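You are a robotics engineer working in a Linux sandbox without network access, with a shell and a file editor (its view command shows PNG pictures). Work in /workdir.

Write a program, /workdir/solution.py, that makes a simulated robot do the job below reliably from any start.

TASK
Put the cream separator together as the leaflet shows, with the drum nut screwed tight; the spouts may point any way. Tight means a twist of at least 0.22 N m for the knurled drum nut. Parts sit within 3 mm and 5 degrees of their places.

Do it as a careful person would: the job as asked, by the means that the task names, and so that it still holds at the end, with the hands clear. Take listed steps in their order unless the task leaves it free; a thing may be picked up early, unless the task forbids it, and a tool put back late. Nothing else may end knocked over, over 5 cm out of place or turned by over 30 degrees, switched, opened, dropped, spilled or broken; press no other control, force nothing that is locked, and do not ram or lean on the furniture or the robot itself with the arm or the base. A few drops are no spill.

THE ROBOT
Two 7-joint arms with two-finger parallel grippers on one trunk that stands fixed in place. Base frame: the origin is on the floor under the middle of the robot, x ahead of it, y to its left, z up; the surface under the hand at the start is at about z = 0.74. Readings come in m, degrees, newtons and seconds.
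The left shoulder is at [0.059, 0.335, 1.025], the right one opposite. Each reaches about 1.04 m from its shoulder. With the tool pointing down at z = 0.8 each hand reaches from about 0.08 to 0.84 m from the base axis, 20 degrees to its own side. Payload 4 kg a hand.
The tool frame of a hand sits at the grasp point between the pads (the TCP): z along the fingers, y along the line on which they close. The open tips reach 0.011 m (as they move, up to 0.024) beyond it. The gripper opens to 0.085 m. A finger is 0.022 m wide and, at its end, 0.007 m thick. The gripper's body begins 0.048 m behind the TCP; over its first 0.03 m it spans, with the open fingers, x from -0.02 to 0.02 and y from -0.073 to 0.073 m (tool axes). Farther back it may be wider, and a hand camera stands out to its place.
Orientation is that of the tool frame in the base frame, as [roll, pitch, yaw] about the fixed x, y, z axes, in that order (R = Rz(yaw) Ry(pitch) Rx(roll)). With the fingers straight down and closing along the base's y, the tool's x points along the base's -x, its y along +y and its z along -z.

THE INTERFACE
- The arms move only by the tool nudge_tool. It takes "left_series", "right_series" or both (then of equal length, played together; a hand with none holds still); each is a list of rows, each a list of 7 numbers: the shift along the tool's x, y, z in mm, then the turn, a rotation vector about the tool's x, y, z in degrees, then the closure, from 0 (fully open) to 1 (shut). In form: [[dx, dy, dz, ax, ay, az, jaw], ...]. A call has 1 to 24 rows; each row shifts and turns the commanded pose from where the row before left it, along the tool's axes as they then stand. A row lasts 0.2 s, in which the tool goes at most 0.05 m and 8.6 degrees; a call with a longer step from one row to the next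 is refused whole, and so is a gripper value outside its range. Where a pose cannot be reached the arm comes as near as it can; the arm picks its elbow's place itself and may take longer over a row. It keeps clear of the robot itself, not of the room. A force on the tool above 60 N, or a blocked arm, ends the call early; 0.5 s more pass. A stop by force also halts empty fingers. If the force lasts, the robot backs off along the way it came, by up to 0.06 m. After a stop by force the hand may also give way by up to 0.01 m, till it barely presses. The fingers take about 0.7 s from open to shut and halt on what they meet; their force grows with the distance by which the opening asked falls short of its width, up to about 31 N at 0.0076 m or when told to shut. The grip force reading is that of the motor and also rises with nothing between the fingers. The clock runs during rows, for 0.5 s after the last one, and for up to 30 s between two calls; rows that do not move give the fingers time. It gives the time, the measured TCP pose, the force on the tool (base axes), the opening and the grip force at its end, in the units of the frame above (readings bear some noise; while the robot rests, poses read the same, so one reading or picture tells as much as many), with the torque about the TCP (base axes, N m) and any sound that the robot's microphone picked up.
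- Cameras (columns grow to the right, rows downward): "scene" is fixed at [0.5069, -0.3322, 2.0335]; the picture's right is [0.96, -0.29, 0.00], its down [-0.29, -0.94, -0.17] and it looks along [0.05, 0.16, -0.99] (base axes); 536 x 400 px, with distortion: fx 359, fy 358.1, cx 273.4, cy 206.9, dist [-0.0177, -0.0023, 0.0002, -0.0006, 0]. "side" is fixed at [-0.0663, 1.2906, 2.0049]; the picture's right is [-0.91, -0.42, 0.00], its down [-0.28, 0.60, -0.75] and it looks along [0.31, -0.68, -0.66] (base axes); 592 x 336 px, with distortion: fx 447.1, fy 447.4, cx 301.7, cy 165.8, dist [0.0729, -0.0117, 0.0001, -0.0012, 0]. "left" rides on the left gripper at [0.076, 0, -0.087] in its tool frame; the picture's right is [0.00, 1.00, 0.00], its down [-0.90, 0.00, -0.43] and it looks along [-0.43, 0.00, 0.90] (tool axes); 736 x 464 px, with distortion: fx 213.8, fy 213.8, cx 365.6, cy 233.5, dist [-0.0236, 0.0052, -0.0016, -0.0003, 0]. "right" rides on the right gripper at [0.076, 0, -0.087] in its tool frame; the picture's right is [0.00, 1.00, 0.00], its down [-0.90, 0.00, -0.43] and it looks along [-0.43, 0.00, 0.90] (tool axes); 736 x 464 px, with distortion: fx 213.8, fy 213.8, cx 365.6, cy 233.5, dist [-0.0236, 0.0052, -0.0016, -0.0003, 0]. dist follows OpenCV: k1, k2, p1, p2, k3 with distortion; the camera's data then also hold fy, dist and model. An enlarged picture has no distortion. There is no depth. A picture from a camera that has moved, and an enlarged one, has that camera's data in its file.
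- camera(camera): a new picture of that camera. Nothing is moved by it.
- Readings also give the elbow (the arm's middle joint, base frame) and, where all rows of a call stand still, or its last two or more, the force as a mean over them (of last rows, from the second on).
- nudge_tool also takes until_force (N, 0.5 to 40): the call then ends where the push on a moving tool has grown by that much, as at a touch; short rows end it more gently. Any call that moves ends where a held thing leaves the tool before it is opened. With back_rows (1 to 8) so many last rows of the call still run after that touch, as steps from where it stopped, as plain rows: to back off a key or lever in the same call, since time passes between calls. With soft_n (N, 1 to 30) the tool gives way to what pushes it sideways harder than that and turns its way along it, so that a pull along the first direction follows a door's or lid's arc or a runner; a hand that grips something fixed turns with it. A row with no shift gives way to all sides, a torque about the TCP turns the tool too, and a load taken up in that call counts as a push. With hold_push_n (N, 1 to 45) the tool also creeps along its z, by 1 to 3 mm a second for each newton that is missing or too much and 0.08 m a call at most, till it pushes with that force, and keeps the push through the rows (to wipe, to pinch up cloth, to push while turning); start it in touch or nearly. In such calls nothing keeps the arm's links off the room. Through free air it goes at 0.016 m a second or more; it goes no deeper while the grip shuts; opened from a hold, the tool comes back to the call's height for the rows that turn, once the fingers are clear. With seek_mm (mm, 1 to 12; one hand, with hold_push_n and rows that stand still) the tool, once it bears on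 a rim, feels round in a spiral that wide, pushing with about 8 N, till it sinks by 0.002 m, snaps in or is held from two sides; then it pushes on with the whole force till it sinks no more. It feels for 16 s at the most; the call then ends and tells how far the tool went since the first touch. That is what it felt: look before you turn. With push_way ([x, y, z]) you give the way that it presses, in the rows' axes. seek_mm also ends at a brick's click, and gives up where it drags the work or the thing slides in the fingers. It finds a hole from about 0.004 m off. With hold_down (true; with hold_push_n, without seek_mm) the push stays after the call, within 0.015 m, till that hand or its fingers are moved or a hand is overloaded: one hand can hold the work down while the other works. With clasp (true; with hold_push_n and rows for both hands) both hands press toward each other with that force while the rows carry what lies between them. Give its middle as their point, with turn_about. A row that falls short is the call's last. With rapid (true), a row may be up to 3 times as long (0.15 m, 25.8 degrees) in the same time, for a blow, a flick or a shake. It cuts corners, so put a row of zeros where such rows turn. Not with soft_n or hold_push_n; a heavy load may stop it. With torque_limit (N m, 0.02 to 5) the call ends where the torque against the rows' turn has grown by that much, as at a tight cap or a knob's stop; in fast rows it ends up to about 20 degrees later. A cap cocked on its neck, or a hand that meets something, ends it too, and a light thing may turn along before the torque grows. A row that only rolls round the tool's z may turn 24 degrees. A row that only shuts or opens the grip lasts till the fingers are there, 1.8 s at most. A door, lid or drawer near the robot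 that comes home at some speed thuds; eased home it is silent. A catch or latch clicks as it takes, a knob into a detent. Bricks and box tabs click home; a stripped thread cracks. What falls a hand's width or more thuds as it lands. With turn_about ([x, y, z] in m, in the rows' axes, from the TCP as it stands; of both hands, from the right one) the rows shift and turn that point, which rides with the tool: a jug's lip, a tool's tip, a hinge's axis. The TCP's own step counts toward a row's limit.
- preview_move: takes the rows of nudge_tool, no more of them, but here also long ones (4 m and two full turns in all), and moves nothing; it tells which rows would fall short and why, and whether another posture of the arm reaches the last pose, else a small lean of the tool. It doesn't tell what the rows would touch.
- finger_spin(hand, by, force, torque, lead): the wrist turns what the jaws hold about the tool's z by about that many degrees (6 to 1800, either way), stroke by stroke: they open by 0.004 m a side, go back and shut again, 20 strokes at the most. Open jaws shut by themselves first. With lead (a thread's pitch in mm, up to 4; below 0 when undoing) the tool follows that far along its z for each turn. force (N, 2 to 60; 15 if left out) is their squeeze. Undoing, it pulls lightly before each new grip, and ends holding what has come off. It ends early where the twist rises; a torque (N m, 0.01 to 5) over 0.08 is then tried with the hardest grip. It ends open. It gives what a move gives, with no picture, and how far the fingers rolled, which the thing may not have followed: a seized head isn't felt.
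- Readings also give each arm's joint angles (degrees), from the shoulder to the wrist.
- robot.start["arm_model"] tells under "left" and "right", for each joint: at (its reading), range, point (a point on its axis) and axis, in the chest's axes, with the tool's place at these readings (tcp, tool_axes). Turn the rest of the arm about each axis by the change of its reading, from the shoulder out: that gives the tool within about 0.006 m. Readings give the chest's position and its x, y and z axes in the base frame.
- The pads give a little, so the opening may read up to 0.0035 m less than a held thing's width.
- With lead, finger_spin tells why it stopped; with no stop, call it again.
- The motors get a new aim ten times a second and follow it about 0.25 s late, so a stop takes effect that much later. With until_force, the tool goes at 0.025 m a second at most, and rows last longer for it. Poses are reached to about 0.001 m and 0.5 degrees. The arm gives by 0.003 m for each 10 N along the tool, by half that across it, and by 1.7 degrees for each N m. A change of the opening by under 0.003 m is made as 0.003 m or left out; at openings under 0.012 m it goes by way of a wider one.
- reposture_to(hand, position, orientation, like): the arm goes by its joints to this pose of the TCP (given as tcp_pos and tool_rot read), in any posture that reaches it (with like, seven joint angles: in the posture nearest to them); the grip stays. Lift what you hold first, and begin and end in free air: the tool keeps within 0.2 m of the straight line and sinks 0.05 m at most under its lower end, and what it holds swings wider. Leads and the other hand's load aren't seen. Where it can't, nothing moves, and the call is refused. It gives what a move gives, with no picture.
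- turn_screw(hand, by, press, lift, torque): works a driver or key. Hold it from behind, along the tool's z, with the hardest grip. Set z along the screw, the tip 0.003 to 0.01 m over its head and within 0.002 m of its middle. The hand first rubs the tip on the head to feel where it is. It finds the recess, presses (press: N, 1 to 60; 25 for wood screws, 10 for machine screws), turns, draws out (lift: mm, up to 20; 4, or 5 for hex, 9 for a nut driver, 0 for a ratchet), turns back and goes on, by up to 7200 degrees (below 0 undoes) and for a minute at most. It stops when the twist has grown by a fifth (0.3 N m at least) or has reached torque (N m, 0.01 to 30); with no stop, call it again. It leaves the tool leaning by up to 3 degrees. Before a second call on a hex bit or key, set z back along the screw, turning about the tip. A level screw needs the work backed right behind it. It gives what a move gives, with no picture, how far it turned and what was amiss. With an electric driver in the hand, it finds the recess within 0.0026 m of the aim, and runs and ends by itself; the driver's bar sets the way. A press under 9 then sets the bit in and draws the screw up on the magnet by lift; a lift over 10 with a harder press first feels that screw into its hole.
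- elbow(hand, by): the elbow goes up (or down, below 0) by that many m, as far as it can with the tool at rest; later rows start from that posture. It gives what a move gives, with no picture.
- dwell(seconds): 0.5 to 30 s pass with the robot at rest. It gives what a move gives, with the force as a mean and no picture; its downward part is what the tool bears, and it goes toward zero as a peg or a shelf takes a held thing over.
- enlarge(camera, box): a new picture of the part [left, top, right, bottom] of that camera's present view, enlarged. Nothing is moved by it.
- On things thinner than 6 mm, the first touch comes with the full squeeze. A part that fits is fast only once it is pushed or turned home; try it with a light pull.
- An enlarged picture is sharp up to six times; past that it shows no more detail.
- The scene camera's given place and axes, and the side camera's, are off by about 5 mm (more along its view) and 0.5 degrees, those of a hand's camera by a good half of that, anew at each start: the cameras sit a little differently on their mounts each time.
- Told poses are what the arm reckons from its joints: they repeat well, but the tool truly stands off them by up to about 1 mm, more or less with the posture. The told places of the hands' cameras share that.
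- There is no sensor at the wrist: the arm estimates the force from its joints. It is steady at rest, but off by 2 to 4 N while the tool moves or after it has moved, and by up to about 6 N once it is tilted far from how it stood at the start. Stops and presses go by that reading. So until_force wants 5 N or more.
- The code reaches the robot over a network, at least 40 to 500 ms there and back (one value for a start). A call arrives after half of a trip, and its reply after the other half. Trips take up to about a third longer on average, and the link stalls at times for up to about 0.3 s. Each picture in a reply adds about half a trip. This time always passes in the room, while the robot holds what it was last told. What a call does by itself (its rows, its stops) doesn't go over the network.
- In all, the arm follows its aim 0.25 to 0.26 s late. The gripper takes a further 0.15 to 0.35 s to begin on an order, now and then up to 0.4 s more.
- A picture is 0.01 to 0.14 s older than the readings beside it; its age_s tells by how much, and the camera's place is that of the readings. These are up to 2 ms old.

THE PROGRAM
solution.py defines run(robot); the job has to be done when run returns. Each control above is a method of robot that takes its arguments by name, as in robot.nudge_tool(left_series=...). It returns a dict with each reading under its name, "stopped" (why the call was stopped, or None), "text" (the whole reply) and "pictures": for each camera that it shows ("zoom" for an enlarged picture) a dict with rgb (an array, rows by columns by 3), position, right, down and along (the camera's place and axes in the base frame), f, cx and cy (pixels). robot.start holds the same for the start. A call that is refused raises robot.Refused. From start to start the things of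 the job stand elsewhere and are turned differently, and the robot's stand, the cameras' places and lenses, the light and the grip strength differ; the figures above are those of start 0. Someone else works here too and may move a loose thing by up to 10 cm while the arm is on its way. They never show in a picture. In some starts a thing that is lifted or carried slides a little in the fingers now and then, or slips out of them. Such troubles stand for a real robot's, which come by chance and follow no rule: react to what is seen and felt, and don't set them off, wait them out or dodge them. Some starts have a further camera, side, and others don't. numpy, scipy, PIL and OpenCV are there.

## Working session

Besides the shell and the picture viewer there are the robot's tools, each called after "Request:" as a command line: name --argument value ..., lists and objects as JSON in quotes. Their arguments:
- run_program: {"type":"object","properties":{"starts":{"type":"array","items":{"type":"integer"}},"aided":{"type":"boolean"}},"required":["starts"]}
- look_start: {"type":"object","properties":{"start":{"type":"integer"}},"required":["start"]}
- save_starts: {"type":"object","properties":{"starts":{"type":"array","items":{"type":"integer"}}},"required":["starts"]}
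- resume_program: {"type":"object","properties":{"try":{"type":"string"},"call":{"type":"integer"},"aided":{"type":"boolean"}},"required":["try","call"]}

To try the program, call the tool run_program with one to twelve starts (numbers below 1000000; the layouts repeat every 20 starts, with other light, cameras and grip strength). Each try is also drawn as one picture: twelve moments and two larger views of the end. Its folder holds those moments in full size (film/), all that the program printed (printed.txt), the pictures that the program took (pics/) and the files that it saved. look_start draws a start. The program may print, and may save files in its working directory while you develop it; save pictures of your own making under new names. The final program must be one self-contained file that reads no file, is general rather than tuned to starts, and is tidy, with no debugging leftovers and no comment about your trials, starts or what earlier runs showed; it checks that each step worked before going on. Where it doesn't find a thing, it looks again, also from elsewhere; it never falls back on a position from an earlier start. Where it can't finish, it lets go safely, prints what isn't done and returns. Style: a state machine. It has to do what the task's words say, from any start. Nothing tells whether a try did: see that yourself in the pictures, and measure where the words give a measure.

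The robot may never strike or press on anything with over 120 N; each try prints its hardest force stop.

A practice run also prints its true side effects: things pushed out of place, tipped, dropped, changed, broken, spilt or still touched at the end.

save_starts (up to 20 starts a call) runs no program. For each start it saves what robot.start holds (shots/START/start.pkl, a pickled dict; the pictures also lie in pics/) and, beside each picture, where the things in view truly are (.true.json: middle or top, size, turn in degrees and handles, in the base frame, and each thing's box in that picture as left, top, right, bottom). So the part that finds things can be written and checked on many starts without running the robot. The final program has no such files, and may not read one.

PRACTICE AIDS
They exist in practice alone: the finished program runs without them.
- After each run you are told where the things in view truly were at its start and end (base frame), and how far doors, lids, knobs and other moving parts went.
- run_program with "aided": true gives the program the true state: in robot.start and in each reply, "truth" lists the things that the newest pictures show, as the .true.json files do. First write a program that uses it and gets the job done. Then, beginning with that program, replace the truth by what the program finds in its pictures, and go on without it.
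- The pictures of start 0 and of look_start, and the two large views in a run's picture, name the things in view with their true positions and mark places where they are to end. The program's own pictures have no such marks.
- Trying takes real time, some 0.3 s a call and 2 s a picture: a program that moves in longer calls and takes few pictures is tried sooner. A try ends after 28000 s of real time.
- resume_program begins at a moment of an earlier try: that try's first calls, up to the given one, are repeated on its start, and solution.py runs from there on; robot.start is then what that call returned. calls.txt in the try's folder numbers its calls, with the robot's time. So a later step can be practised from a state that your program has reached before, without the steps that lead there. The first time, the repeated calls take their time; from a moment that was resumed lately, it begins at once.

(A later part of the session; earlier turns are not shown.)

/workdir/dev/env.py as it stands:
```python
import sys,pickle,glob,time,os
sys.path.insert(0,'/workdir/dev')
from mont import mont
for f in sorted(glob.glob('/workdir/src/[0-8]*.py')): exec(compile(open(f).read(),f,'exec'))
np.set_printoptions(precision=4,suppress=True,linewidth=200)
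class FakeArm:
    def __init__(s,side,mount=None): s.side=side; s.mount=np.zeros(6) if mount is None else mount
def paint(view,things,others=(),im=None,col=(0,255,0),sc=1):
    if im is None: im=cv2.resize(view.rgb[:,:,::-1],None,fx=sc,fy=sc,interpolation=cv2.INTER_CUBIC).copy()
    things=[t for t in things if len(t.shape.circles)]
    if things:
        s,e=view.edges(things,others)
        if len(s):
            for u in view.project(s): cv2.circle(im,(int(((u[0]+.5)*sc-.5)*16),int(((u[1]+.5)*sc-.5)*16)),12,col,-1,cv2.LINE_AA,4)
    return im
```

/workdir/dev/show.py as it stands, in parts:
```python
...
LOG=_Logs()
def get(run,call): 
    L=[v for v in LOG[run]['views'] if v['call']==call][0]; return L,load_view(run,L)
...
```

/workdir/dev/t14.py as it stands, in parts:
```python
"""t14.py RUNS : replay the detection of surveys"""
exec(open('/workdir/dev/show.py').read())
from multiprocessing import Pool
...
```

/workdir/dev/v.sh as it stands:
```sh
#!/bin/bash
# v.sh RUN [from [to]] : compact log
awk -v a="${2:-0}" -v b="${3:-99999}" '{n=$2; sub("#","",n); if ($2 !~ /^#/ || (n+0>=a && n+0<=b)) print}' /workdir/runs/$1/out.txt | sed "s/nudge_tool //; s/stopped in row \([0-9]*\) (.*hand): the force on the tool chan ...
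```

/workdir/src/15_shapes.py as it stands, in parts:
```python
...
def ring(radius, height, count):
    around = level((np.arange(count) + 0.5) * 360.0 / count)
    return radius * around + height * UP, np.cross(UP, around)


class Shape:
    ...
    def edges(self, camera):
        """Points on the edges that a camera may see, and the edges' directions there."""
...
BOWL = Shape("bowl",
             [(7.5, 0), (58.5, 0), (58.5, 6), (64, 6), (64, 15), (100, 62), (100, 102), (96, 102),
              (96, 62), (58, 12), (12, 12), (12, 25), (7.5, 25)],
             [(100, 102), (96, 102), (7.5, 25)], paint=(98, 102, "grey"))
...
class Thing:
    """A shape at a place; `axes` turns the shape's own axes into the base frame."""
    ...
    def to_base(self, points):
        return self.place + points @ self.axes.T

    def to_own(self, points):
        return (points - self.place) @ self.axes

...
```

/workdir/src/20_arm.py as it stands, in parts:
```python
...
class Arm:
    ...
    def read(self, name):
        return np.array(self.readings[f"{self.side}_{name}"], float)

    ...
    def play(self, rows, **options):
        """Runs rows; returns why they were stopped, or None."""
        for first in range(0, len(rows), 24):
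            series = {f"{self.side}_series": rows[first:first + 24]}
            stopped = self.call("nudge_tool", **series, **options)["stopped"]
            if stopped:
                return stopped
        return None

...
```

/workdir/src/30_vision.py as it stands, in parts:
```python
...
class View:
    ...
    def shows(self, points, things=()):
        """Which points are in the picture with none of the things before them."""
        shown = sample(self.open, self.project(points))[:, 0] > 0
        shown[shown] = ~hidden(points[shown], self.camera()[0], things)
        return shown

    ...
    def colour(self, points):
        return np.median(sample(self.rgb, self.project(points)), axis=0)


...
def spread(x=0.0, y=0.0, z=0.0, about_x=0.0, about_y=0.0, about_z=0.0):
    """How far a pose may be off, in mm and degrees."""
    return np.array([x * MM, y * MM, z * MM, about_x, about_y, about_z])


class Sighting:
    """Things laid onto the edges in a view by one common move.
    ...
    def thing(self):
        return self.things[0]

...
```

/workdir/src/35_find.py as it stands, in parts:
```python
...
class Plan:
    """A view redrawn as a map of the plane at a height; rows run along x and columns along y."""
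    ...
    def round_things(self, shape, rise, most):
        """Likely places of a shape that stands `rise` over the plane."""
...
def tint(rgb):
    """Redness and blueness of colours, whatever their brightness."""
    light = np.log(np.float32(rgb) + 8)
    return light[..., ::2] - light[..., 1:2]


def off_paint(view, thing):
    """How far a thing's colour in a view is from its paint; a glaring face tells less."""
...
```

```bash
cd /workdir && python3 dev/t14.py runs/033_start*; cat > /tmp/a.py <<'E'
__file__='/workdir/dev/x.py'
exec(open('/workdir/dev/show.py').read())
run='/workdir/runs/033_start76'
d=[s for n,s in LOG[run]['snaps'] if n=='CHOOSE'][0]
for c in (14,16,18,25,412,424):
    L,v=get(run,c); v.arm.wood=d['arms'][1][1]; p=Plan(v)
    for place in p.round_things(BOWL,0,3):
        s=Sighting(v,[Thing(BOWL,place)],[],spread(1.5,1.5,2))
        pts=s.thing.to_base(ring(0.098,0.102,24)[0]); sh=v.shows(pts,[s.thing])
        print(c,np.round(s.thing.place*1e3),'%.2f'%s.support,s.count,s.shown,len(BOWL.edges(s.thing.to_own(p.eye))[0]),'off %.2f'%off_paint(v,s.thing), v.colour(pts[sh]) if sh.sum()>3 else None,tint(v.colour(pts[sh]))-v.arm.wood if sh.sum()>3 else None)
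E
python3 /tmp/a.py
```

```text
033_start72 n=20 weak ['cone disc 2:57', 'float 5:60', 'drum nut 3:65'] rival 0.35 drum nut/stand stray [] float [np.float64(0.75), np.float64(0.76), np.float64(0.76), np.float64(0.89), np.float64(0.83)]
033_start73 n=20 weak ['float 3:66', 'drum nut 4:76', 'distributor 3:88'] rival 0.35 drum nut/stand stray [] float [np.float64(0.94), np.float64(0.88), np.float64(0.91)]
033_start74 n=20 weak ['float 2:40', 'bowl 1:61', 'float chamber 1:78'] rival 0.49 drum nut/stand stray [] float [np.float64(0.84), np.float64(0.94)]
033_start75 n=20 weak ['bowl 1:56', 'parting cone 2:65', 'float chamber 1:71'] rival 0.48 drum nut/stand stray [] float [np.float64(0.94), np.float64(0.88), np.float64(0.8), np.float64(0.96)]
033_start76 n=19 weak ['drum nut 3:35', 'float 3:46', 'float chamber 1:68'] rival 0.47 drum nut/stand stray [] float [np.float64(0.91), np.float64(0.83), np.float64(0.75)]
033_start77 n=20 weak ['distributor 3:65', 'float chamber 1:69', 'drum hood 4:92'] rival 0.36 drum nut/stand stray [] float [np.float64(0.89), np.float64(1.0), np.float64(0.95), np.float64(0.92), np.float64(0.88), np.float64(0.88)]
033_start78 n=20 weak ['cone disc 3:68', 'cone disc 3:71', 'drum base 2:87'] rival 0.35 drum nut/stand stray [] float [np.float64(0.96), np.float64(0.86), np.float64(0.97), np.float64(0.97), np.float64(0.94), np.float64(0.99)]
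033_start79 n=20 weak ['float 2:24', 'distributor 3:68', 'bowl 1:70'] rival 0.48 drum nut/stand stray [] float [np.float64(0.77), np.float64(0.83)]
033_start80 n=20 weak ['float 3:53', 'distributor 3:66', 'cone disc 3:73'] rival 0.39 drum nut/stand stray [] float [np.float64(0.9), np.float64(0.91), np.float64(0.78)]
033_start81 n=20 weak ['cone disc 2:44', 'drum nut 3:47', 'cone disc 2:56'] rival 0.44 drum nut/stand stray [] float [np.float64(0.94), np.float64(1.0), np.float64(0.87)]
033_start82 n=20 weak ['float 2:31', 'drum nut 4:69', 'cone disc 5:81'] rival 0.28 drum nut/stand stray [] float [np.float64(0.88), np.float64(0.8)]
033_start83 n=20 weak ['distributor 5:56', 'float 4:74', 'drum nut 4:98'] rival 0.26 drum nut/stand stray [] float [np.float64(0.91), np.float64(0.79), np.float64(0.9), np.float64(0.93)]
14 [ 289. -114.  741.] 0.42 28 67 183 off 0.12 [156.  103.   62.5] [0.0803 0.0561]
14 [ 502. -443.  742.] 0.16 30 183 183 off 0.10 [145.5 110.5  67. ] [-0.0512  0.0526]
14 [ 473. -189.  740.] 0.24 26 107 183 off 0.21 [181. 114.  64.] [ 0.1277 -0.0174]
16 [ 699. -594.  744.] 0.61 111 183 183 off 0.00 [98.  92.5 87.5] [-0.2567  0.459 ]
25 [ 498. -445.  740.] 0.14 17 118 183 off 0.10 [153.5 107.   65. ] [0.0296 0.0555]
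424 [ 697. -593.  743.] 0.93 124 133 183 off 0.00 [159.  147.5 139.5] [-0.2387  0.4572]
```

View /workdir/dev/o.png

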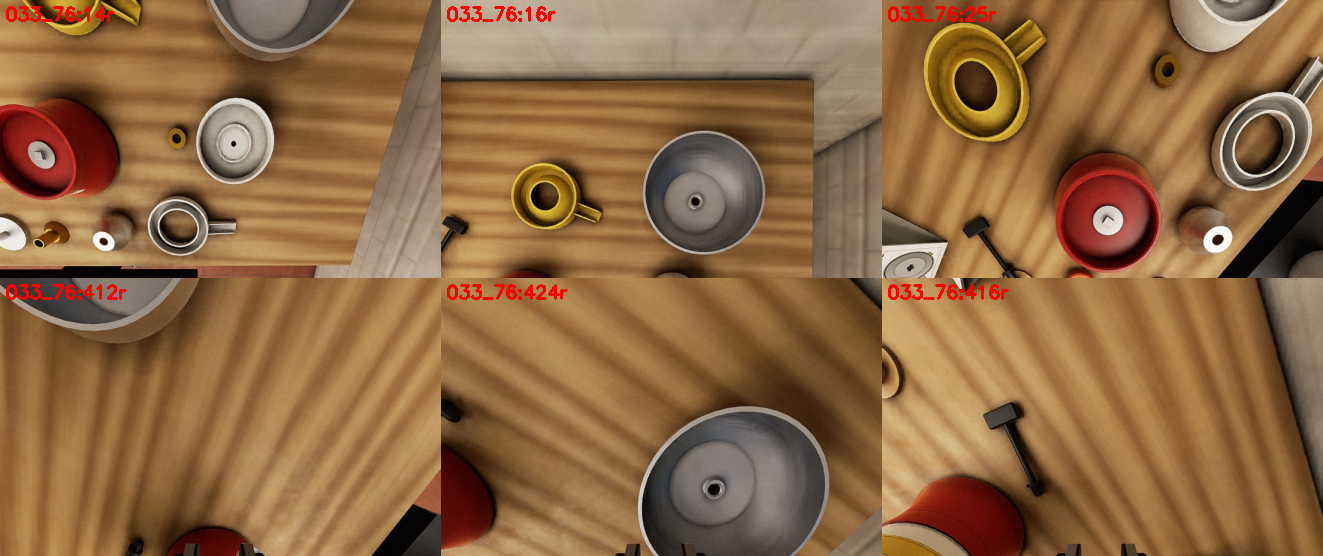

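```bash
cd /workdir && dev/v.sh 033_start73 152 185 | cut -c1-150 | grep -v " see "; echo; dev/v.sh 033_start73 355 395 | cut -c1-150
```

```text
 309.4 #153 . l n=1 p=[451.6 333.3 777.2] f=[1. 0.3 1.5] w=56.0 j=[6 36 9 117 -11 28 31] 
 309.4 #153 == LIFT 9 
 310.8 #154 . l n=4 p=[451.5 333.1 788.6] f=[0.8 0.3 -1.3] w=56.0 j=[7 34 10 117 -11 30 31] 
 310.8 #154 == CARRY 9 
 315.2 #155 . l n=23 p=[486.8 0.1 921.7] f=[0.8 -0.8 -1.4] w=0.0 j=[43 43 12 67 -7 79 -10] stopped in row 18 (left hand): the held thing left the tool
 315.2 #155 == RECOVER 9 
 315.2 #155 TROUBLE 1 the left arm did not get where it was sent: stopped in row 18 (left hand): the held thing left the tool; the commanded pose is n
 317.2 #157 . l n=1 p=[486.7 -0.1 921.6] f=[0.9 -0.7 -1.3] w=67.2 j=[43 43 12 67 -7 79 -10] 
 318.6 #158 . l n=4 p=[486.8 0.2 952.5] f=[2.3 -2.1 -0.8] w=67.2 j=[43 42 12 64 -7 84 -10] 
 318.6 #158 == SEARCH 9 
 320.8 #159 . l n=7 p=[409. 0.9 982.7] f=[0. -0.3 -1.1] w=67.2 j=[54 26 16 85 -8 70 -36] 
 329.9 #161 . l n=14 p=[422. 160.2 879.8] f=[1.1 0. -0.5] w=67.2 j=[25 24 0 110 0 46 45] 
 329.9 #162 missing [] cpu 9.7
 329.9 #162 cone disc [448 89 740]
 329.9 #162 == CHOOSE 9 
 329.9 #162 == TAKE 9 cone disc at [447.5 88.62 740.18] tilt 0 right cost 1.59 lean 0 take 50 w10 h16 RESCUE
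 339.3 #163 . l n=16 p=[328. 499.8 1131.] f=[1.2 0. -1.2] w=67.2 j=[-1 -1 31 92 0 89 2] 
 345.9 #164 . r n=23 p=[435.4 96.1 805.4] f=[0.4 -0.5 2.4] w=21.1 j=[34 52 -28 77 26 57 -17] 
 348.2 #166 . r n=4 U8 p=[437.3 96.9 786.2] f=[-0.6 0.1 0.5] w=21.1 j=[34 54 -28 78 28 55 -18] 
 350.0 #168 . r n=3 U8 p=[437.6 95.9 774.6] f=[1.2 -1.1 0.3] w=21.1 j=[34 55 -27 78 28 53 -18] 
 351.5 #170 . r n=1 p=[436.4 97. 778.2] f=[-1. -1.2 7.] w=9.6 j=[34 55 -28 78 28 54 -18] 
 351.5 #170 == LIFT 9 
 353.0 #171 . r n=4 p=[437.8 96.3 787.] f=[0.8 -1.3 2.2] w=9.3 j=[34 54 -28 78 28 55 -18] 
 353.0 #171 == SET_DOWN 9 
 353.0 #172 == LAY 9 right cost 0.5 spot [436.19 158.01 763.] tool z [-0.12 0.24 -0.96]
 355.9 #173 . r n=7 p=[430.9 163.4 868.2] f=[0.7 -1.4 0.7] w=9.0 j=[30 51 -34 70 14 57 -22] 
 361.4 #175 . r n=16 U8 p=[434.2 160.9 808.1] f=[-0.7 -0.5 3.6] w=9.0 j=[25 57 -36 75 14 48 -18] 
 362.7 #176 . r n=1 p=[434.3 161. 809.2] f=[0.6 0.4 3.6] w=20.8 j=[25 57 -36 75 14 48 -18] 
 363.7 #177 . r n=2 p=[434. 161. 842.2] f=[1.2 -0.5 1.1] w=20.8 j=[24 54 -37 74 12 51 -18] 
 363.7 #177 == CHOOSE 9 
 363.7 #177 == TAKE 9 cone disc at [438.59 158.15 763.] tilt 0 right cost 0.58 lean 0 take 40 w57 h0 put 40
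 366.8 #178 . r n=6 p=[437.1 158.8 820.2] f=[0. 0. 2.4] w=73.3 j=[41 56 -25 63 23 65 -26] 
 369.9 #180 . r n=5 U8 p=[438. 155.5 775.4] f=[0.6 -0.5 0.5] w=73.3 j=[41 59 -24 66 24 60 -26] 
 371.1 #182 . r n=1 p=[438.2 157.1 777.2] f=[-0.1 -0.7 0.2] w=73.3 j=[41 59 -24 65 24 60 -26] 
 373.0 #183 . r n=1 p=[437.8 157.1 776.7] f=[-0.9 -0.4 0.9] w=57.6 j=[41 59 -24 66 24 60 -26] 
 373.0 #183 == LIFT 9 
 374.5 #184 . r n=4 p=[438.2 156.7 789.1] f=[0.4 -1.8 1.6] w=57.6 j=[41 58 -24 65 23 61 -26] 
 374.5 #184 == CARRY 9 
 379.1 #185 . r n=20 p=[534.3 -102.3 961.6] f=[1.3 -1.3 2.8] w=57.6 j=[9 37 -31 76 19 72 0] 
 379.1 #185 == FIT 9 

 719.4 #355 . l n=1 p=[534.9 -101.8 935.5] f=[-0.7 0.2 -8.1] w=41.9 j=[44 52 4 46 -4 83 -48] 
 720.3 #356 . l n=1 p=[535.2 -101.2 936.2] f=[-0.4 0. -7.9] w=41.9 j=[43 52 4 46 -3 83 -46] 
 721.1 #357 . l n=1 p=[534.6 -101.7 935.5] f=[0.4 -0.9 -7.8] w=41.9 j=[43 51 3 47 -3 82 -44] 
 722.1 #358 . l n=1 p=[533.9 -102.5 934.9] f=[0.5 0.9 -7.7] w=41.9 j=[44 52 3 46 -2 82 -43] 
 723.0 #359 . l n=1 p=[535.7 -102.2 937.2] f=[1.3 0.1 -6.8] w=41.9 j=[43 52 3 46 -2 83 -41] 
 723.8 #360 . l n=1 p=[534.2 -101.2 934.8] f=[0.7 0.4 -7.9] w=41.9 j=[43 51 2 47 -2 82 -39] 
 724.8 #361 . l n=1 p=[535.1 -102.3 935.] f=[1.4 0.6 -7.] w=41.9 j=[43 52 2 46 -1 83 -37] 
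 725.6 #362 . l n=1 p=[534.6 -100.8 936.5] f=[0.5 0.2 -7.6] w=41.9 j=[42 51 1 46 -1 82 -35] 
 726.5 #363 . l n=1 p=[534.7 -102.6 934.8] f=[-0.6 -0.9 -7.8] w=41.9 j=[42 52 1 46 -1 82 -34] 
 727.3 #364 . l n=1 p=[535.2 -100.5 935.6] f=[-0.8 0.5 -6.7] w=41.9 j=[42 51 1 46 0 82 -31] 
 728.2 #365 . l n=1 p=[534.3 -103. 936.5] f=[0.7 -0.7 -6.9] w=41.9 j=[42 52 0 46 0 82 -30] 
 729.2 #366 . l n=1 p=[535.5 -101.1 935.1] f=[1.3 -0.4 -7.4] w=41.9 j=[42 52 0 46 0 82 -28] 
 730.1 #367 . l n=1 p=[534.4 -102.1 935.6] f=[0.4 -0.7 -8.2] w=41.9 j=[42 52 0 46 0 82 -26] 
 730.9 #368 . l n=1 p=[534.7 -100.9 935.1] f=[0.3 -1.1 -7.5] w=41.9 j=[42 52 -1 46 1 82 -24] 
 732.0 #369 . l n=1 p=[535.3 -102.1 936.3] f=[0.4 -0.7 -7.7] w=41.9 j=[42 51 -1 46 1 82 -22] 
 732.8 #370 . l n=1 p=[535.1 -102. 935.] f=[0.8 -0.3 -6.5] w=41.9 j=[42 52 -2 46 2 83 -20] 
 736.3 #371 . l n=14 {'torque_limit': 0.3} p=[536.7 -101.7 935.7] f=[0.7 -1. -5.7] w=41.9 j=[34 54 -22 44 18 84 80] 
 737.9 #372 . l n=1 p=[536.2 -102.2 936.1] f=[0.2 0.3 -1.4] w=43.5 j=[34 54 -22 44 18 84 80] 
 737.9 #373 see drum nut 1 sup 0.28 n 15 [-0.89 3.85 3.34 0. 0. 0.]
 737.9 #373 == RECOVER 13 
 737.9 #373 TROUBLE 1 the drum nut is not on the spindle
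 739.0 #374 . l n=1 p=[536.4 -102.2 936.3] f=[0.1 0.2 -1.4] w=43.5 j=[34 54 -22 45 18 84 80] 
 740.5 #375 . l n=4 p=[536.4 -101.6 966.3] f=[0.5 0. -0.9] w=43.5 j=[35 53 -22 40 17 89 81] 
 740.5 #375 == SEARCH 13 
 746.0 #376 . l n=24 p=[340.2 394.5 1106.] f=[1.5 -0.3 -1.3] w=43.5 j=[-6 0 7 96 0 89 17] 
 748.3 #377 . l n=8 p=[331.9 500.5 1132.1] f=[1.3 0.8 -0.5] w=43.5 j=[-16 0 16 90 0 89 2] 
 752.7 #378 . r n=15 p=[457. -103.8 1112.7] f=[1.2 -1.2 1.7] w=43.2 j=[10 23 -31 69 12 91 -39] 
 760.3 #380 . r n=11 p=[517.1 -151. 1043.1] f=[1.5 -2. 1.5] w=43.2 j=[-3 31 -43 73 21 83 32] 
 760.3 #381 missing [] cpu 7.5
 760.3 #381 drum nut [543 -84 913] t12
 760.3 #381 == CHOOSE 13 
 760.3 #381 == TAKE 13 drum nut at [542.59 -84.34 912.64] tilt 12 right cost 0.33 lean -12 take 70 w34 h12 put 25
 766.5 #382 . r n=6 p=[543.2 -77.6 971.1] f=[0.8 -1.4 1.4] w=51.8 j=[16 47 -37 58 31 92 22] 
 766.5 #383 see drum nut 1 sup 0.84 n 51 [0.23 0.57 0.85 -1.29 1.2 0.]
 769.4 #384 . r n=5 U8 p=[544.6 -78.8 937.7] f=[-1.1 -0.4 2.5] w=51.8 j=[16 50 -36 59 32 91 22] 
 769.4 #385 see drum nut 1 sup 0.92 n 56 [-0.33 0.16 -0.39 0.45 -0.54 0.]
 772.4 #386 . r n=1 p=[544.6 -78.7 938.1] f=[-1.4 -0.9 4.7] w=33.9 j=[17 50 -36 59 32 91 22] 
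 772.4 #386 == LIFT 13 
 773.9 #387 . r n=4 p=[544.2 -78.4 948.8] f=[0.7 -0.9 -4.2] w=33.9 j=[17 49 -36 58 31 92 23] 
 773.9 #387 == CARRY 13 
 776.4 #388 . r n=9 p=[535. -103.5 963.] f=[-0.4 -1.9 -4.6] w=33.9 j=[8 38 -32 74 19 74 -15] 
 776.4 #388 == FIT 13 
 776.4 #389 see drum nut 1 sup 0.94 n 45 [-0.58 0.34 1.13 0.08 -0.87 0.]
 776.4 #389 see drum hood 13 sup 0.57 n 128 [0.39 -0.49 -0.24 0. 0. 0.]
 778.4 #390 . r n=4 U8 p=[535.8 -102.9 953.8] f=[-0.5 -1. -4.9] w=33.9 j=[7 37 -32 77 19 71 -15] 
 778.4 #391 see drum nut 1 sup 0.90 n 43 [-0.03 0.04 0.02 -0.32 0.17 -0.]
 778.4 #391 see drum hood 13 sup 0.70 n 142 [0.02 0.08 -0. 0. 0. 0.]
 781.3 #392 . r n=11 U8 p=[535.8 -102.9 941.4] f=[0. -1.3 -4.4] w=33.9 j=[7 38 -32 78 19 69 -15] TOUCH9
 781.3 #392 == SCREW 13 
 784.2 #393 . r n=11 {'torque_limit': 0.3} p=[534.5 -103.9 939.5] f=[2.1 -0.1 -5.5] w=33.9 j=[20 34 -8 80 5 65 -90] 
 785.4 #394 . r n=1 p=[534.8 -103.4 940.6] f=[1.1 0.1 1.3] w=44.2 j=[20 34 -8 80 5 66 -89] 
 785.4 #395 see drum nut 1 sup 0.87 n 53 [-0.48 0.51 -5.05 0. 0. 0.]
```

```bash
cd /workdir && dev/v.sh 033_start73 262 350 | cut -c1-150 | grep -n "" | sed -n '1,75p' | cut -d: -f2- | sed 's/ j=\[[^]]*\]//'; grep -c "" runs/033_start73/out.txt
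```

```text
 519.6 #262 . l n=20 p=[533.1 -102.4 946.9] f=[-0.2 -0.6 -1.1] w=44.2 
 521.4 #263 . l n=1 p=[533.7 -102.3 947.6] f=[0.5 -1.7 -1.2] w=33.9 
 526.5 #264 . l n=20 {'torque_limit': 0.3} p=[536.2 -101. 946.5] f=[-1.7 0. 1.8] w=33.9 
 527.7 #265 . l n=1 p=[536.2 -101. 945.3] f=[-1.5 -0.6 -0.5] w=44.2 
 527.7 #266 see drum nut 1 sup 0.80 n 49 [0.2 0.03 0.03 0. 0. 0.]
 532.7 #267 . l n=20 p=[533.9 -101.2 945.1] f=[0.3 -0.7 0.1] w=44.2 
 534.1 #268 . l n=1 p=[533.8 -102.7 946.] f=[0.1 -1.6 0.5] w=33.3 
 538.8 #269 . l n=20 {'torque_limit': 0.3} p=[536. -101.2 945.2] f=[-0.2 -0.2 1.9] w=33.3 
 540.0 #270 . l n=1 p=[536. -101.1 943.9] f=[0.4 -0.3 -0.5] w=43.5 
 540.0 #271 see drum nut 1 sup 0.80 n 49 [0.03 -0.05 -0.23 0. 0. 0.]
 545.0 #272 . l n=20 p=[533.5 -102.7 945.8] f=[-0.3 -0.1 -0.7] w=43.5 
 546.4 #273 . l n=1 p=[533.9 -102.5 945.5] f=[-0.2 -1.1 -0.7] w=32.3 
 551.1 #274 . l n=20 {'torque_limit': 0.3} p=[535.7 -101.5 944.5] f=[0.1 -1.1 -2.2] w=32.3 
 552.4 #275 . l n=1 p=[535.7 -101.5 944.6] f=[0.1 -1. -2.2] w=43.5 
 552.4 #276 see drum nut 1 sup 0.74 n 45 [0.14 0.66 -0.84 0. 0. 0.]
 557.3 #277 . l n=20 p=[533.2 -102.6 942.9] f=[1.1 0.6 -0.9] w=43.5 
 558.6 #278 . l n=1 p=[533.7 -102.4 943.7] f=[1.3 0.1 1.2] w=33.3 
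 564.8 #279 . l n=20 {'torque_limit': 0.3} p=[536.2 -102.2 942.8] f=[-2.2 0.8 -1.6] w=32.3 
 566.3 #280 . l n=1 p=[536.7 -102.2 942.7] f=[-0.2 -0.1 -1.3] w=43.5 
 566.3 #281 see drum nut 1 sup 0.85 n 52 [0.2 0.13 -0.51 0. 0. 0.]
 571.2 #282 . l n=20 p=[533.4 -101.5 942.2] f=[-0.8 -0.9 -1.3] w=43.5 
 573.0 #283 . l n=1 p=[533.9 -101.8 942.7] f=[0.1 -2.4 1.1] w=33.3 
 578.8 #284 . l n=20 {'torque_limit': 0.3} p=[535.9 -101.7 941.3] f=[-0.3 0.4 2.] w=33.3 
 580.1 #285 . l n=1 p=[536.5 -102.3 940.6] f=[0.2 0.2 -0.8] w=43.5 
 580.1 #286 see drum nut 1 sup 0.81 n 47 [0.14 0.06 0.16 0. 0. 0.]
 585.0 #287 . l n=20 p=[533.2 -101.9 942.] f=[0.8 -0.8 -1.6] w=43.5 
 587.0 #288 . l n=1 p=[533.6 -102.3 941.7] f=[1.1 -2.5 -0.6] w=33.6 
 593.3 #289 . l n=20 {'torque_limit': 0.3} p=[536.1 -101.2 940.6] f=[1.1 0.7 -0.9] w=33.6 
 594.6 #290 . l n=1 p=[536.1 -101.2 940.6] f=[0.3 0.3 -0.8] w=44.2 
 594.6 #291 see drum nut 1 sup 0.80 n 49 [-0.1 0.16 -0.35 0. 0. 0.]
 599.5 #292 . l n=20 p=[534. -102.7 940.8] f=[-0.3 -1. 0.3] w=44.2 
 601.3 #293 . l n=1 p=[534.2 -102.7 940.9] f=[-0.3 -1.1 0.4] w=33.9 
 607.3 #294 . l n=20 {'torque_limit': 0.3} p=[535.1 -101.4 939.8] f=[0.8 -2.3 0.] w=33.9 stopped in row 17 (left hand): the 
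 608.6 #295 . l n=1 p=[535. -101.4 939.6] f=[0.5 -1. -1.2] w=44.2 
 608.6 #296 see drum nut 1 sup 0.85 n 52 [-0.12 -0.43 0.39 0. 0. 0.]
 612.7 #297 . l n=16 p=[533.2 -102.4 939.7] f=[1.6 0.6 -0.8] w=44.2 
 614.7 #298 . l n=1 p=[533.4 -102.6 939.9] f=[2. -0.9 -0.7] w=33.3 
 619.4 #299 . l n=20 {'torque_limit': 0.3} p=[536.2 -101.5 938.9] f=[-0.3 0.8 -0.8] w=33.3 
 620.6 #300 . l n=1 p=[536.3 -101.5 939.6] f=[0.8 0.4 -0.9] w=43.2 
 620.6 #301 see drum nut 1 sup 0.77 n 47 [0.15 0.29 -0.07 0. 0. 0.]
 625.6 #302 . l n=20 p=[533.1 -102.4 938.5] f=[-0.6 0. -1.] w=43.2 
 627.3 #303 . l n=1 p=[533.5 -102.3 938.7] f=[-0.9 -1. -1.6] w=32.3 
 634.0 #304 . l n=20 {'torque_limit': 0.3} p=[536.4 -101.8 937.7] f=[-0.5 1. 0.3] w=32.3 
 635.2 #305 . l n=1 p=[536.5 -101.9 939.] f=[-0.2 -0.6 -0.6] w=43.5 
 635.2 #306 see drum nut 1 sup 0.75 n 46 [0.07 0.14 -0.02 0. 0. 0.]
 640.2 #307 . l n=20 p=[533.8 -102.6 938.5] f=[0.3 -0.1 -0.9] w=43.5 
 641.6 #308 . l n=1 p=[533.8 -102.5 938.] f=[1.6 -1. -1.1] w=33.3 
 648.2 #309 . l n=20 {'torque_limit': 0.3} p=[536. -102.1 936.9] f=[0.3 0.1 -2.4] w=33.3 
 650.6 #310 . l n=1 p=[536.7 -102.4 937.6] f=[-0.6 -0.3 -1.8] w=43.2 
 650.6 #311 see drum nut 1 sup 0.76 n 44 [0.03 -0.12 0.14 0. 0. 0.]
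 655.7 #312 . l n=20 p=[533.4 -101.6 937.] f=[1. 0.1 -2.] w=43.2 
 657.4 #313 . l n=1 p=[533.8 -102.2 937.6] f=[1.3 -0.7 -1.2] w=33.6 
 662.1 #314 . l n=20 {'torque_limit': 0.3} p=[535.8 -101.5 936.3] f=[0.9 0.7 -1.2] w=33.6 
 663.4 #315 . l n=1 p=[535.8 -101.5 936.3] f=[1.2 0.6 -1.2] w=44.2 
 663.4 #316 see drum nut 1 sup 0.79 n 48 [0.03 0.02 -0.32 0. 0. 0.]
 668.5 #317 . l n=20 p=[534.1 -102.1 936.8] f=[0. 0.7 -1.1] w=44.2 
 670.4 #318 . l n=1 p=[534.1 -102.4 936.6] f=[0.5 -1.7 -0.4] w=33.9 
 676.3 #319 . l n=20 {'torque_limit': 0.3} p=[535.6 -101.5 935.9] f=[0.4 -0.4 -1.] w=33.9 
 677.6 #320 . l n=1 p=[535.6 -101.6 936.] f=[0.3 -0.9 -1.] w=44.2 
 677.6 #321 see drum nut 1 sup 0.84 n 51 [-0.07 -0.25 -0.19 0. 0. 0.]
 682.5 #322 . l n=20 p=[533.5 -102. 936.5] f=[-0.6 -0.4 -1.] w=44.2 
 684.3 #323 . l n=1 p=[533.7 -102.5 936.7] f=[1. -2.4 0.2] w=33.6 
 685.1 #324 . l n=1 p=[533.9 -101.8 936.8] f=[-0.1 -2.1 2.2] w=33.6 
 686.0 #325 . l n=1 p=[533.9 -101.6 936.9] f=[-1.7 -1.1 2.1] w=33.6 
 686.8 #326 . l n=1 p=[534.2 -101.8 936.9] f=[-1.6 -0.2 3.8] w=33.6 
 687.7 #327 . l n=1 p=[534.1 -101.6 936.9] f=[-1.8 -0.7 5.4] w=33.6 
 688.6 #328 . l n=1 p=[534.2 -101.8 936.8] f=[-2.1 -0.5 7.8] w=33.6 
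 689.4 #329 . l n=1 p=[534.9 -101.4 936.9] f=[-2. -1.1 9.2] w=33.6 
 690.3 #330 . l n=1 p=[533.9 -102. 936.5] f=[-2.5 -0.9 8.9] w=33.6 
 691.2 #331 . l n=1 p=[534.3 -102.1 936.6] f=[-2.7 -1.4 10.5] w=33.6 
 692.0 #332 . l n=1 p=[534.4 -102. 936.5] f=[-2.8 -0.8 9.6] w=33.6 
 692.9 #333 . l n=1 p=[534.4 -101.7 936.6] f=[-3.2 -1.8 10.5] w=33.6 
 693.7 #334 . l n=1 p=[533.7 -102. 936.4] f=[-2.2 -2.2 11.8] w=33.6 
 694.6 #335 . l n=1 p=[534.3 -101.7 936.5] f=[-3.1 -3.1 12.3] w=33.6 
 695.5 #336 . l n=1 p=[534.7 -101.9 936.4] f=[-3.6 -2.5 14.1] w=33.6 
726
```

```bash
cd /workdir && grep -E "#(29[3-4]|319|32[0-9]|33[0-9]|34[0-9]|35[0-2]) " runs/033_start73/out.txt | sed 's/nudge_tool//; s/  */ /g' | cut -c1-200; grep -h "#294" runs/033_start73/out.txt | cut -c150-600
```

```text
 601.3 #293 . l n=1 p=[ 534.2 -102.7 940.9] f=[-0.3 -1.1 0.4] tq=[-0.06 -0.09 -0.11] w=33.9 j=[ 45 51 6 46 -5 83 -60] 
 607.3 #294 . l n=20 {'torque_limit': 0.3} p=[ 535.1 -101.4 939.8] f=[ 0.8 -2.3 0. ] tq=[-0.14 0.12 -0.05] w=33.9 j=[ 36 53 -17 45 13 84 51] stopped in row 17 (left hand): the torque grew by the amoun
 676.3 #319 . l n=20 {'torque_limit': 0.3} p=[ 535.6 -101.5 935.9] f=[ 0.4 -0.4 -1. ] tq=[-0.2 0.05 -0.08] w=33.9 j=[ 34 54 -22 45 18 84 80] 
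 677.6 #320 . l n=1 p=[ 535.6 -101.6 936. ] f=[ 0.3 -0.9 -1. ] tq=[-0.17 0.06 -0.09] w=44.2 j=[ 34 54 -22 45 18 84 80] 
 677.6 #321 see drum nut 1 sup 0.84 n 51 [-0.07 -0.25 -0.19 0. 0. 0. ]
 682.5 #322 . l n=20 p=[ 533.5 -102. 936.5] f=[-0.6 -0.4 -1. ] tq=[-0.27 -0.08 -0.04] w=44.2 j=[ 45 52 7 46 -5 83 -60] 
 684.3 #323 . l n=1 p=[ 533.7 -102.5 936.7] f=[ 1. -2.4 0.2] tq=[-0.35 -0.02 -0.02] w=33.6 j=[ 45 52 7 46 -5 83 -59] 
 685.1 #324 . l n=1 p=[ 533.9 -101.8 936.8] f=[-0.1 -2.1 2.2] tq=[-0.22 0.18 -0.03] w=33.6 j=[ 44 51 6 46 -5 82 -58] 
 686.0 #325 . l n=1 p=[ 533.9 -101.6 936.9] f=[-1.7 -1.1 2.1] tq=[-0.21 0.16 0.02] w=33.6 j=[ 44 51 6 46 -5 82 -56] 
 686.8 #326 . l n=1 p=[ 534.2 -101.8 936.9] f=[-1.6 -0.2 3.8] tq=[-0.36 0.24 0. ] w=33.6 j=[ 44 52 5 46 -4 83 -54] 
 687.7 #327 . l n=1 p=[ 534.1 -101.6 936.9] f=[-1.8 -0.7 5.4] tq=[-0.38 0.17 0.04] w=33.6 j=[ 44 51 5 47 -4 82 -52] 
 688.6 #328 . l n=1 p=[ 534.2 -101.8 936.8] f=[-2.1 -0.5 7.8] tq=[-0.09 0.17 0.04] w=33.6 j=[ 44 51 5 46 -3 82 -50] 
 689.4 #329 . l n=1 p=[ 534.9 -101.4 936.9] f=[-2. -1.1 9.2] tq=[-0.13 0.11 0. ] w=33.6 j=[ 43 51 4 46 -4 82 -48] 
 690.3 #330 . l n=1 p=[ 533.9 -102. 936.5] f=[-2.5 -0.9 8.9] tq=[-0.15 0. 0.07] w=33.6 j=[ 44 51 4 47 -3 82 -47] 
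 691.2 #331 . l n=1 p=[ 534.3 -102.1 936.6] f=[-2.7 -1.4 10.5] tq=[-0.27 -0.04 0.02] w=33.6 j=[ 43 51 3 46 -3 82 -45] 
 692.0 #332 . l n=1 p=[ 534.4 -102. 936.5] f=[-2.8 -0.8 9.6] tq=[-0.26 0.01 -0.02] w=33.6 j=[ 43 52 3 46 -2 82 -42] 
 692.9 #333 . l n=1 p=[ 534.4 -101.7 936.6] f=[-3.2 -1.8 10.5] tq=[-0.24 -0.01 -0.01] w=33.6 j=[ 43 51 2 46 -2 82 -41] 
 693.7 #334 . l n=1 p=[ 533.7 -102. 936.4] f=[-2.2 -2.2 11.8] tq=[-0.26 0.18 0.05] w=33.6 j=[ 43 51 2 46 -2 82 -39] 
 694.6 #335 . l n=1 p=[ 534.3 -101.7 936.5] f=[-3.1 -3.1 12.3] tq=[-0.07 0.14 0.01] w=33.6 j=[ 43 51 2 46 -2 82 -37] 
 695.5 #336 . l n=1 p=[ 534.7 -101.9 936.4] f=[-3.6 -2.5 14.1] tq=[0.12 0.25 0.02] w=33.6 j=[ 42 52 1 46 -1 83 -36] 
 696.3 #337 . l n=1 p=[ 533.9 -101.8 936.4] f=[-2.2 -4.7 13.1] tq=[ 0.14 0.21 -0.06] w=33.6 j=[ 42 51 1 47 -1 82 -33] 
 697.2 #338 . l n=1 p=[ 534.2 -101.8 936.4] f=[-2.9 -3.2 14. ] tq=[-0.1 0.19 -0.09] w=33.6 j=[ 42 51 1 46 0 82 -32] 
 698.0 #339 . l n=1 p=[ 534.4 -101.9 936.3] f=[-3.5 -2.9 14.2] tq=[-0.34 0.13 -0.12] w=33.6 j=[ 42 52 0 46 0 83 -30] 
 698.9 #340 . l n=1 p=[ 534.4 -101.6 936.3] f=[-2.5 -4.4 14.8] tq=[-0.15 0.05 -0.09] w=33.6 j=[ 42 52 0 46 0 82 -28] 
 699.8 #341 . l n=1 p=[ 534.5 -101.5 936.3] f=[-4.4 -2.7 16.4] tq=[-0.29 -0.01 -0.08] w=33.6 j=[ 42 52 -1 46 0 82 -26] 
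 700.6 #342 . l n=1 p=[ 534.3 -101.5 936.2] f=[-2.3 -2.9 15.5] tq=[-0.52 0.07 0.01] w=33.6 j=[ 42 51 -1 46 1 82 -24] 
 701.5 #343 . l n=1 p=[ 534.6 -101.8 936.2] f=[-4.7 -3.2 16.3] tq=[-0.55 0. -0.02] w=33.6 j=[ 42 52 -2 45 1 83 -22] 
 702.3 #344 . l n=1 p=[ 534.5 -101.7 936. ] f=[-4.7 -2.4 16.9] tq=[-0.48 0.09 0. ] w=33.6 j=[ 41 52 -2 46 1 82 -21] 
 705.8 #345 . l n=14 {'torque_limit': 0.3} p=[ 536.4 -101.3 935.1] f=[-3.3 -1.9 17.1] tq=[-0.39 0.18 -0.09] w=33.6 j=[ 34 54 -23 45 18 84 80] 
 707.4 #346 . l n=1 p=[ 536.3 -101.2 934.9] f=[ 0.9 -0.8 -0.6] tq=[-0.31 0.09 -0.07] w=44.2 j=[ 34 54 -23 45 18 84 80] 
 707.4 #347 see drum nut 1 sup 0.79 n 48 [-0.03 0.31 -1.2 0. 0. 0. ]
 712.5 #348 . l n=20 p=[535.4 -99.1 923.2] f=[ 0.5 -1. -1.1] tq=[-0.4 -0.12 -0.06] w=44.2 j=[ 44 52 7 47 -5 81 -59] 
 714.3 #349 . l n=1 p=[ 535.7 -100. 923.4] f=[ 1.8 -2.5 -1.5] tq=[-0.51 0.13 -0.14] w=41.9 j=[ 44 52 7 47 -5 81 -59] 
 715.1 #350 . l n=1 p=[533.5 -99.7 931.7] f=[ 0.9 -0.3 -7.6] tq=[-0.28 0.24 -0.1 ] w=41.9 j=[ 45 52 6 46 -5 83 -58] 
 716.0 #351 . l n=1 p=[ 535.3 -103.2 938.7] f=[ 0. -0.2 -7.6] tq=[-0.33 0.19 -0.06] w=41.9 j=[ 44 51 6 46 -4 82 -56] 
 716.8 #352 . l n=1 p=[ 534.5 -101.9 935.8] f=[ 0.3 0. -6.4] tq=[-0.3 0.07 -0.01] w=41.9 j=[ 44 51 5 46 -4 82 -54] 
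5  13  84  51] stopped in row 17 (left hand): the torque grew by the amount asked; the commanded pose is now the measured one 
```

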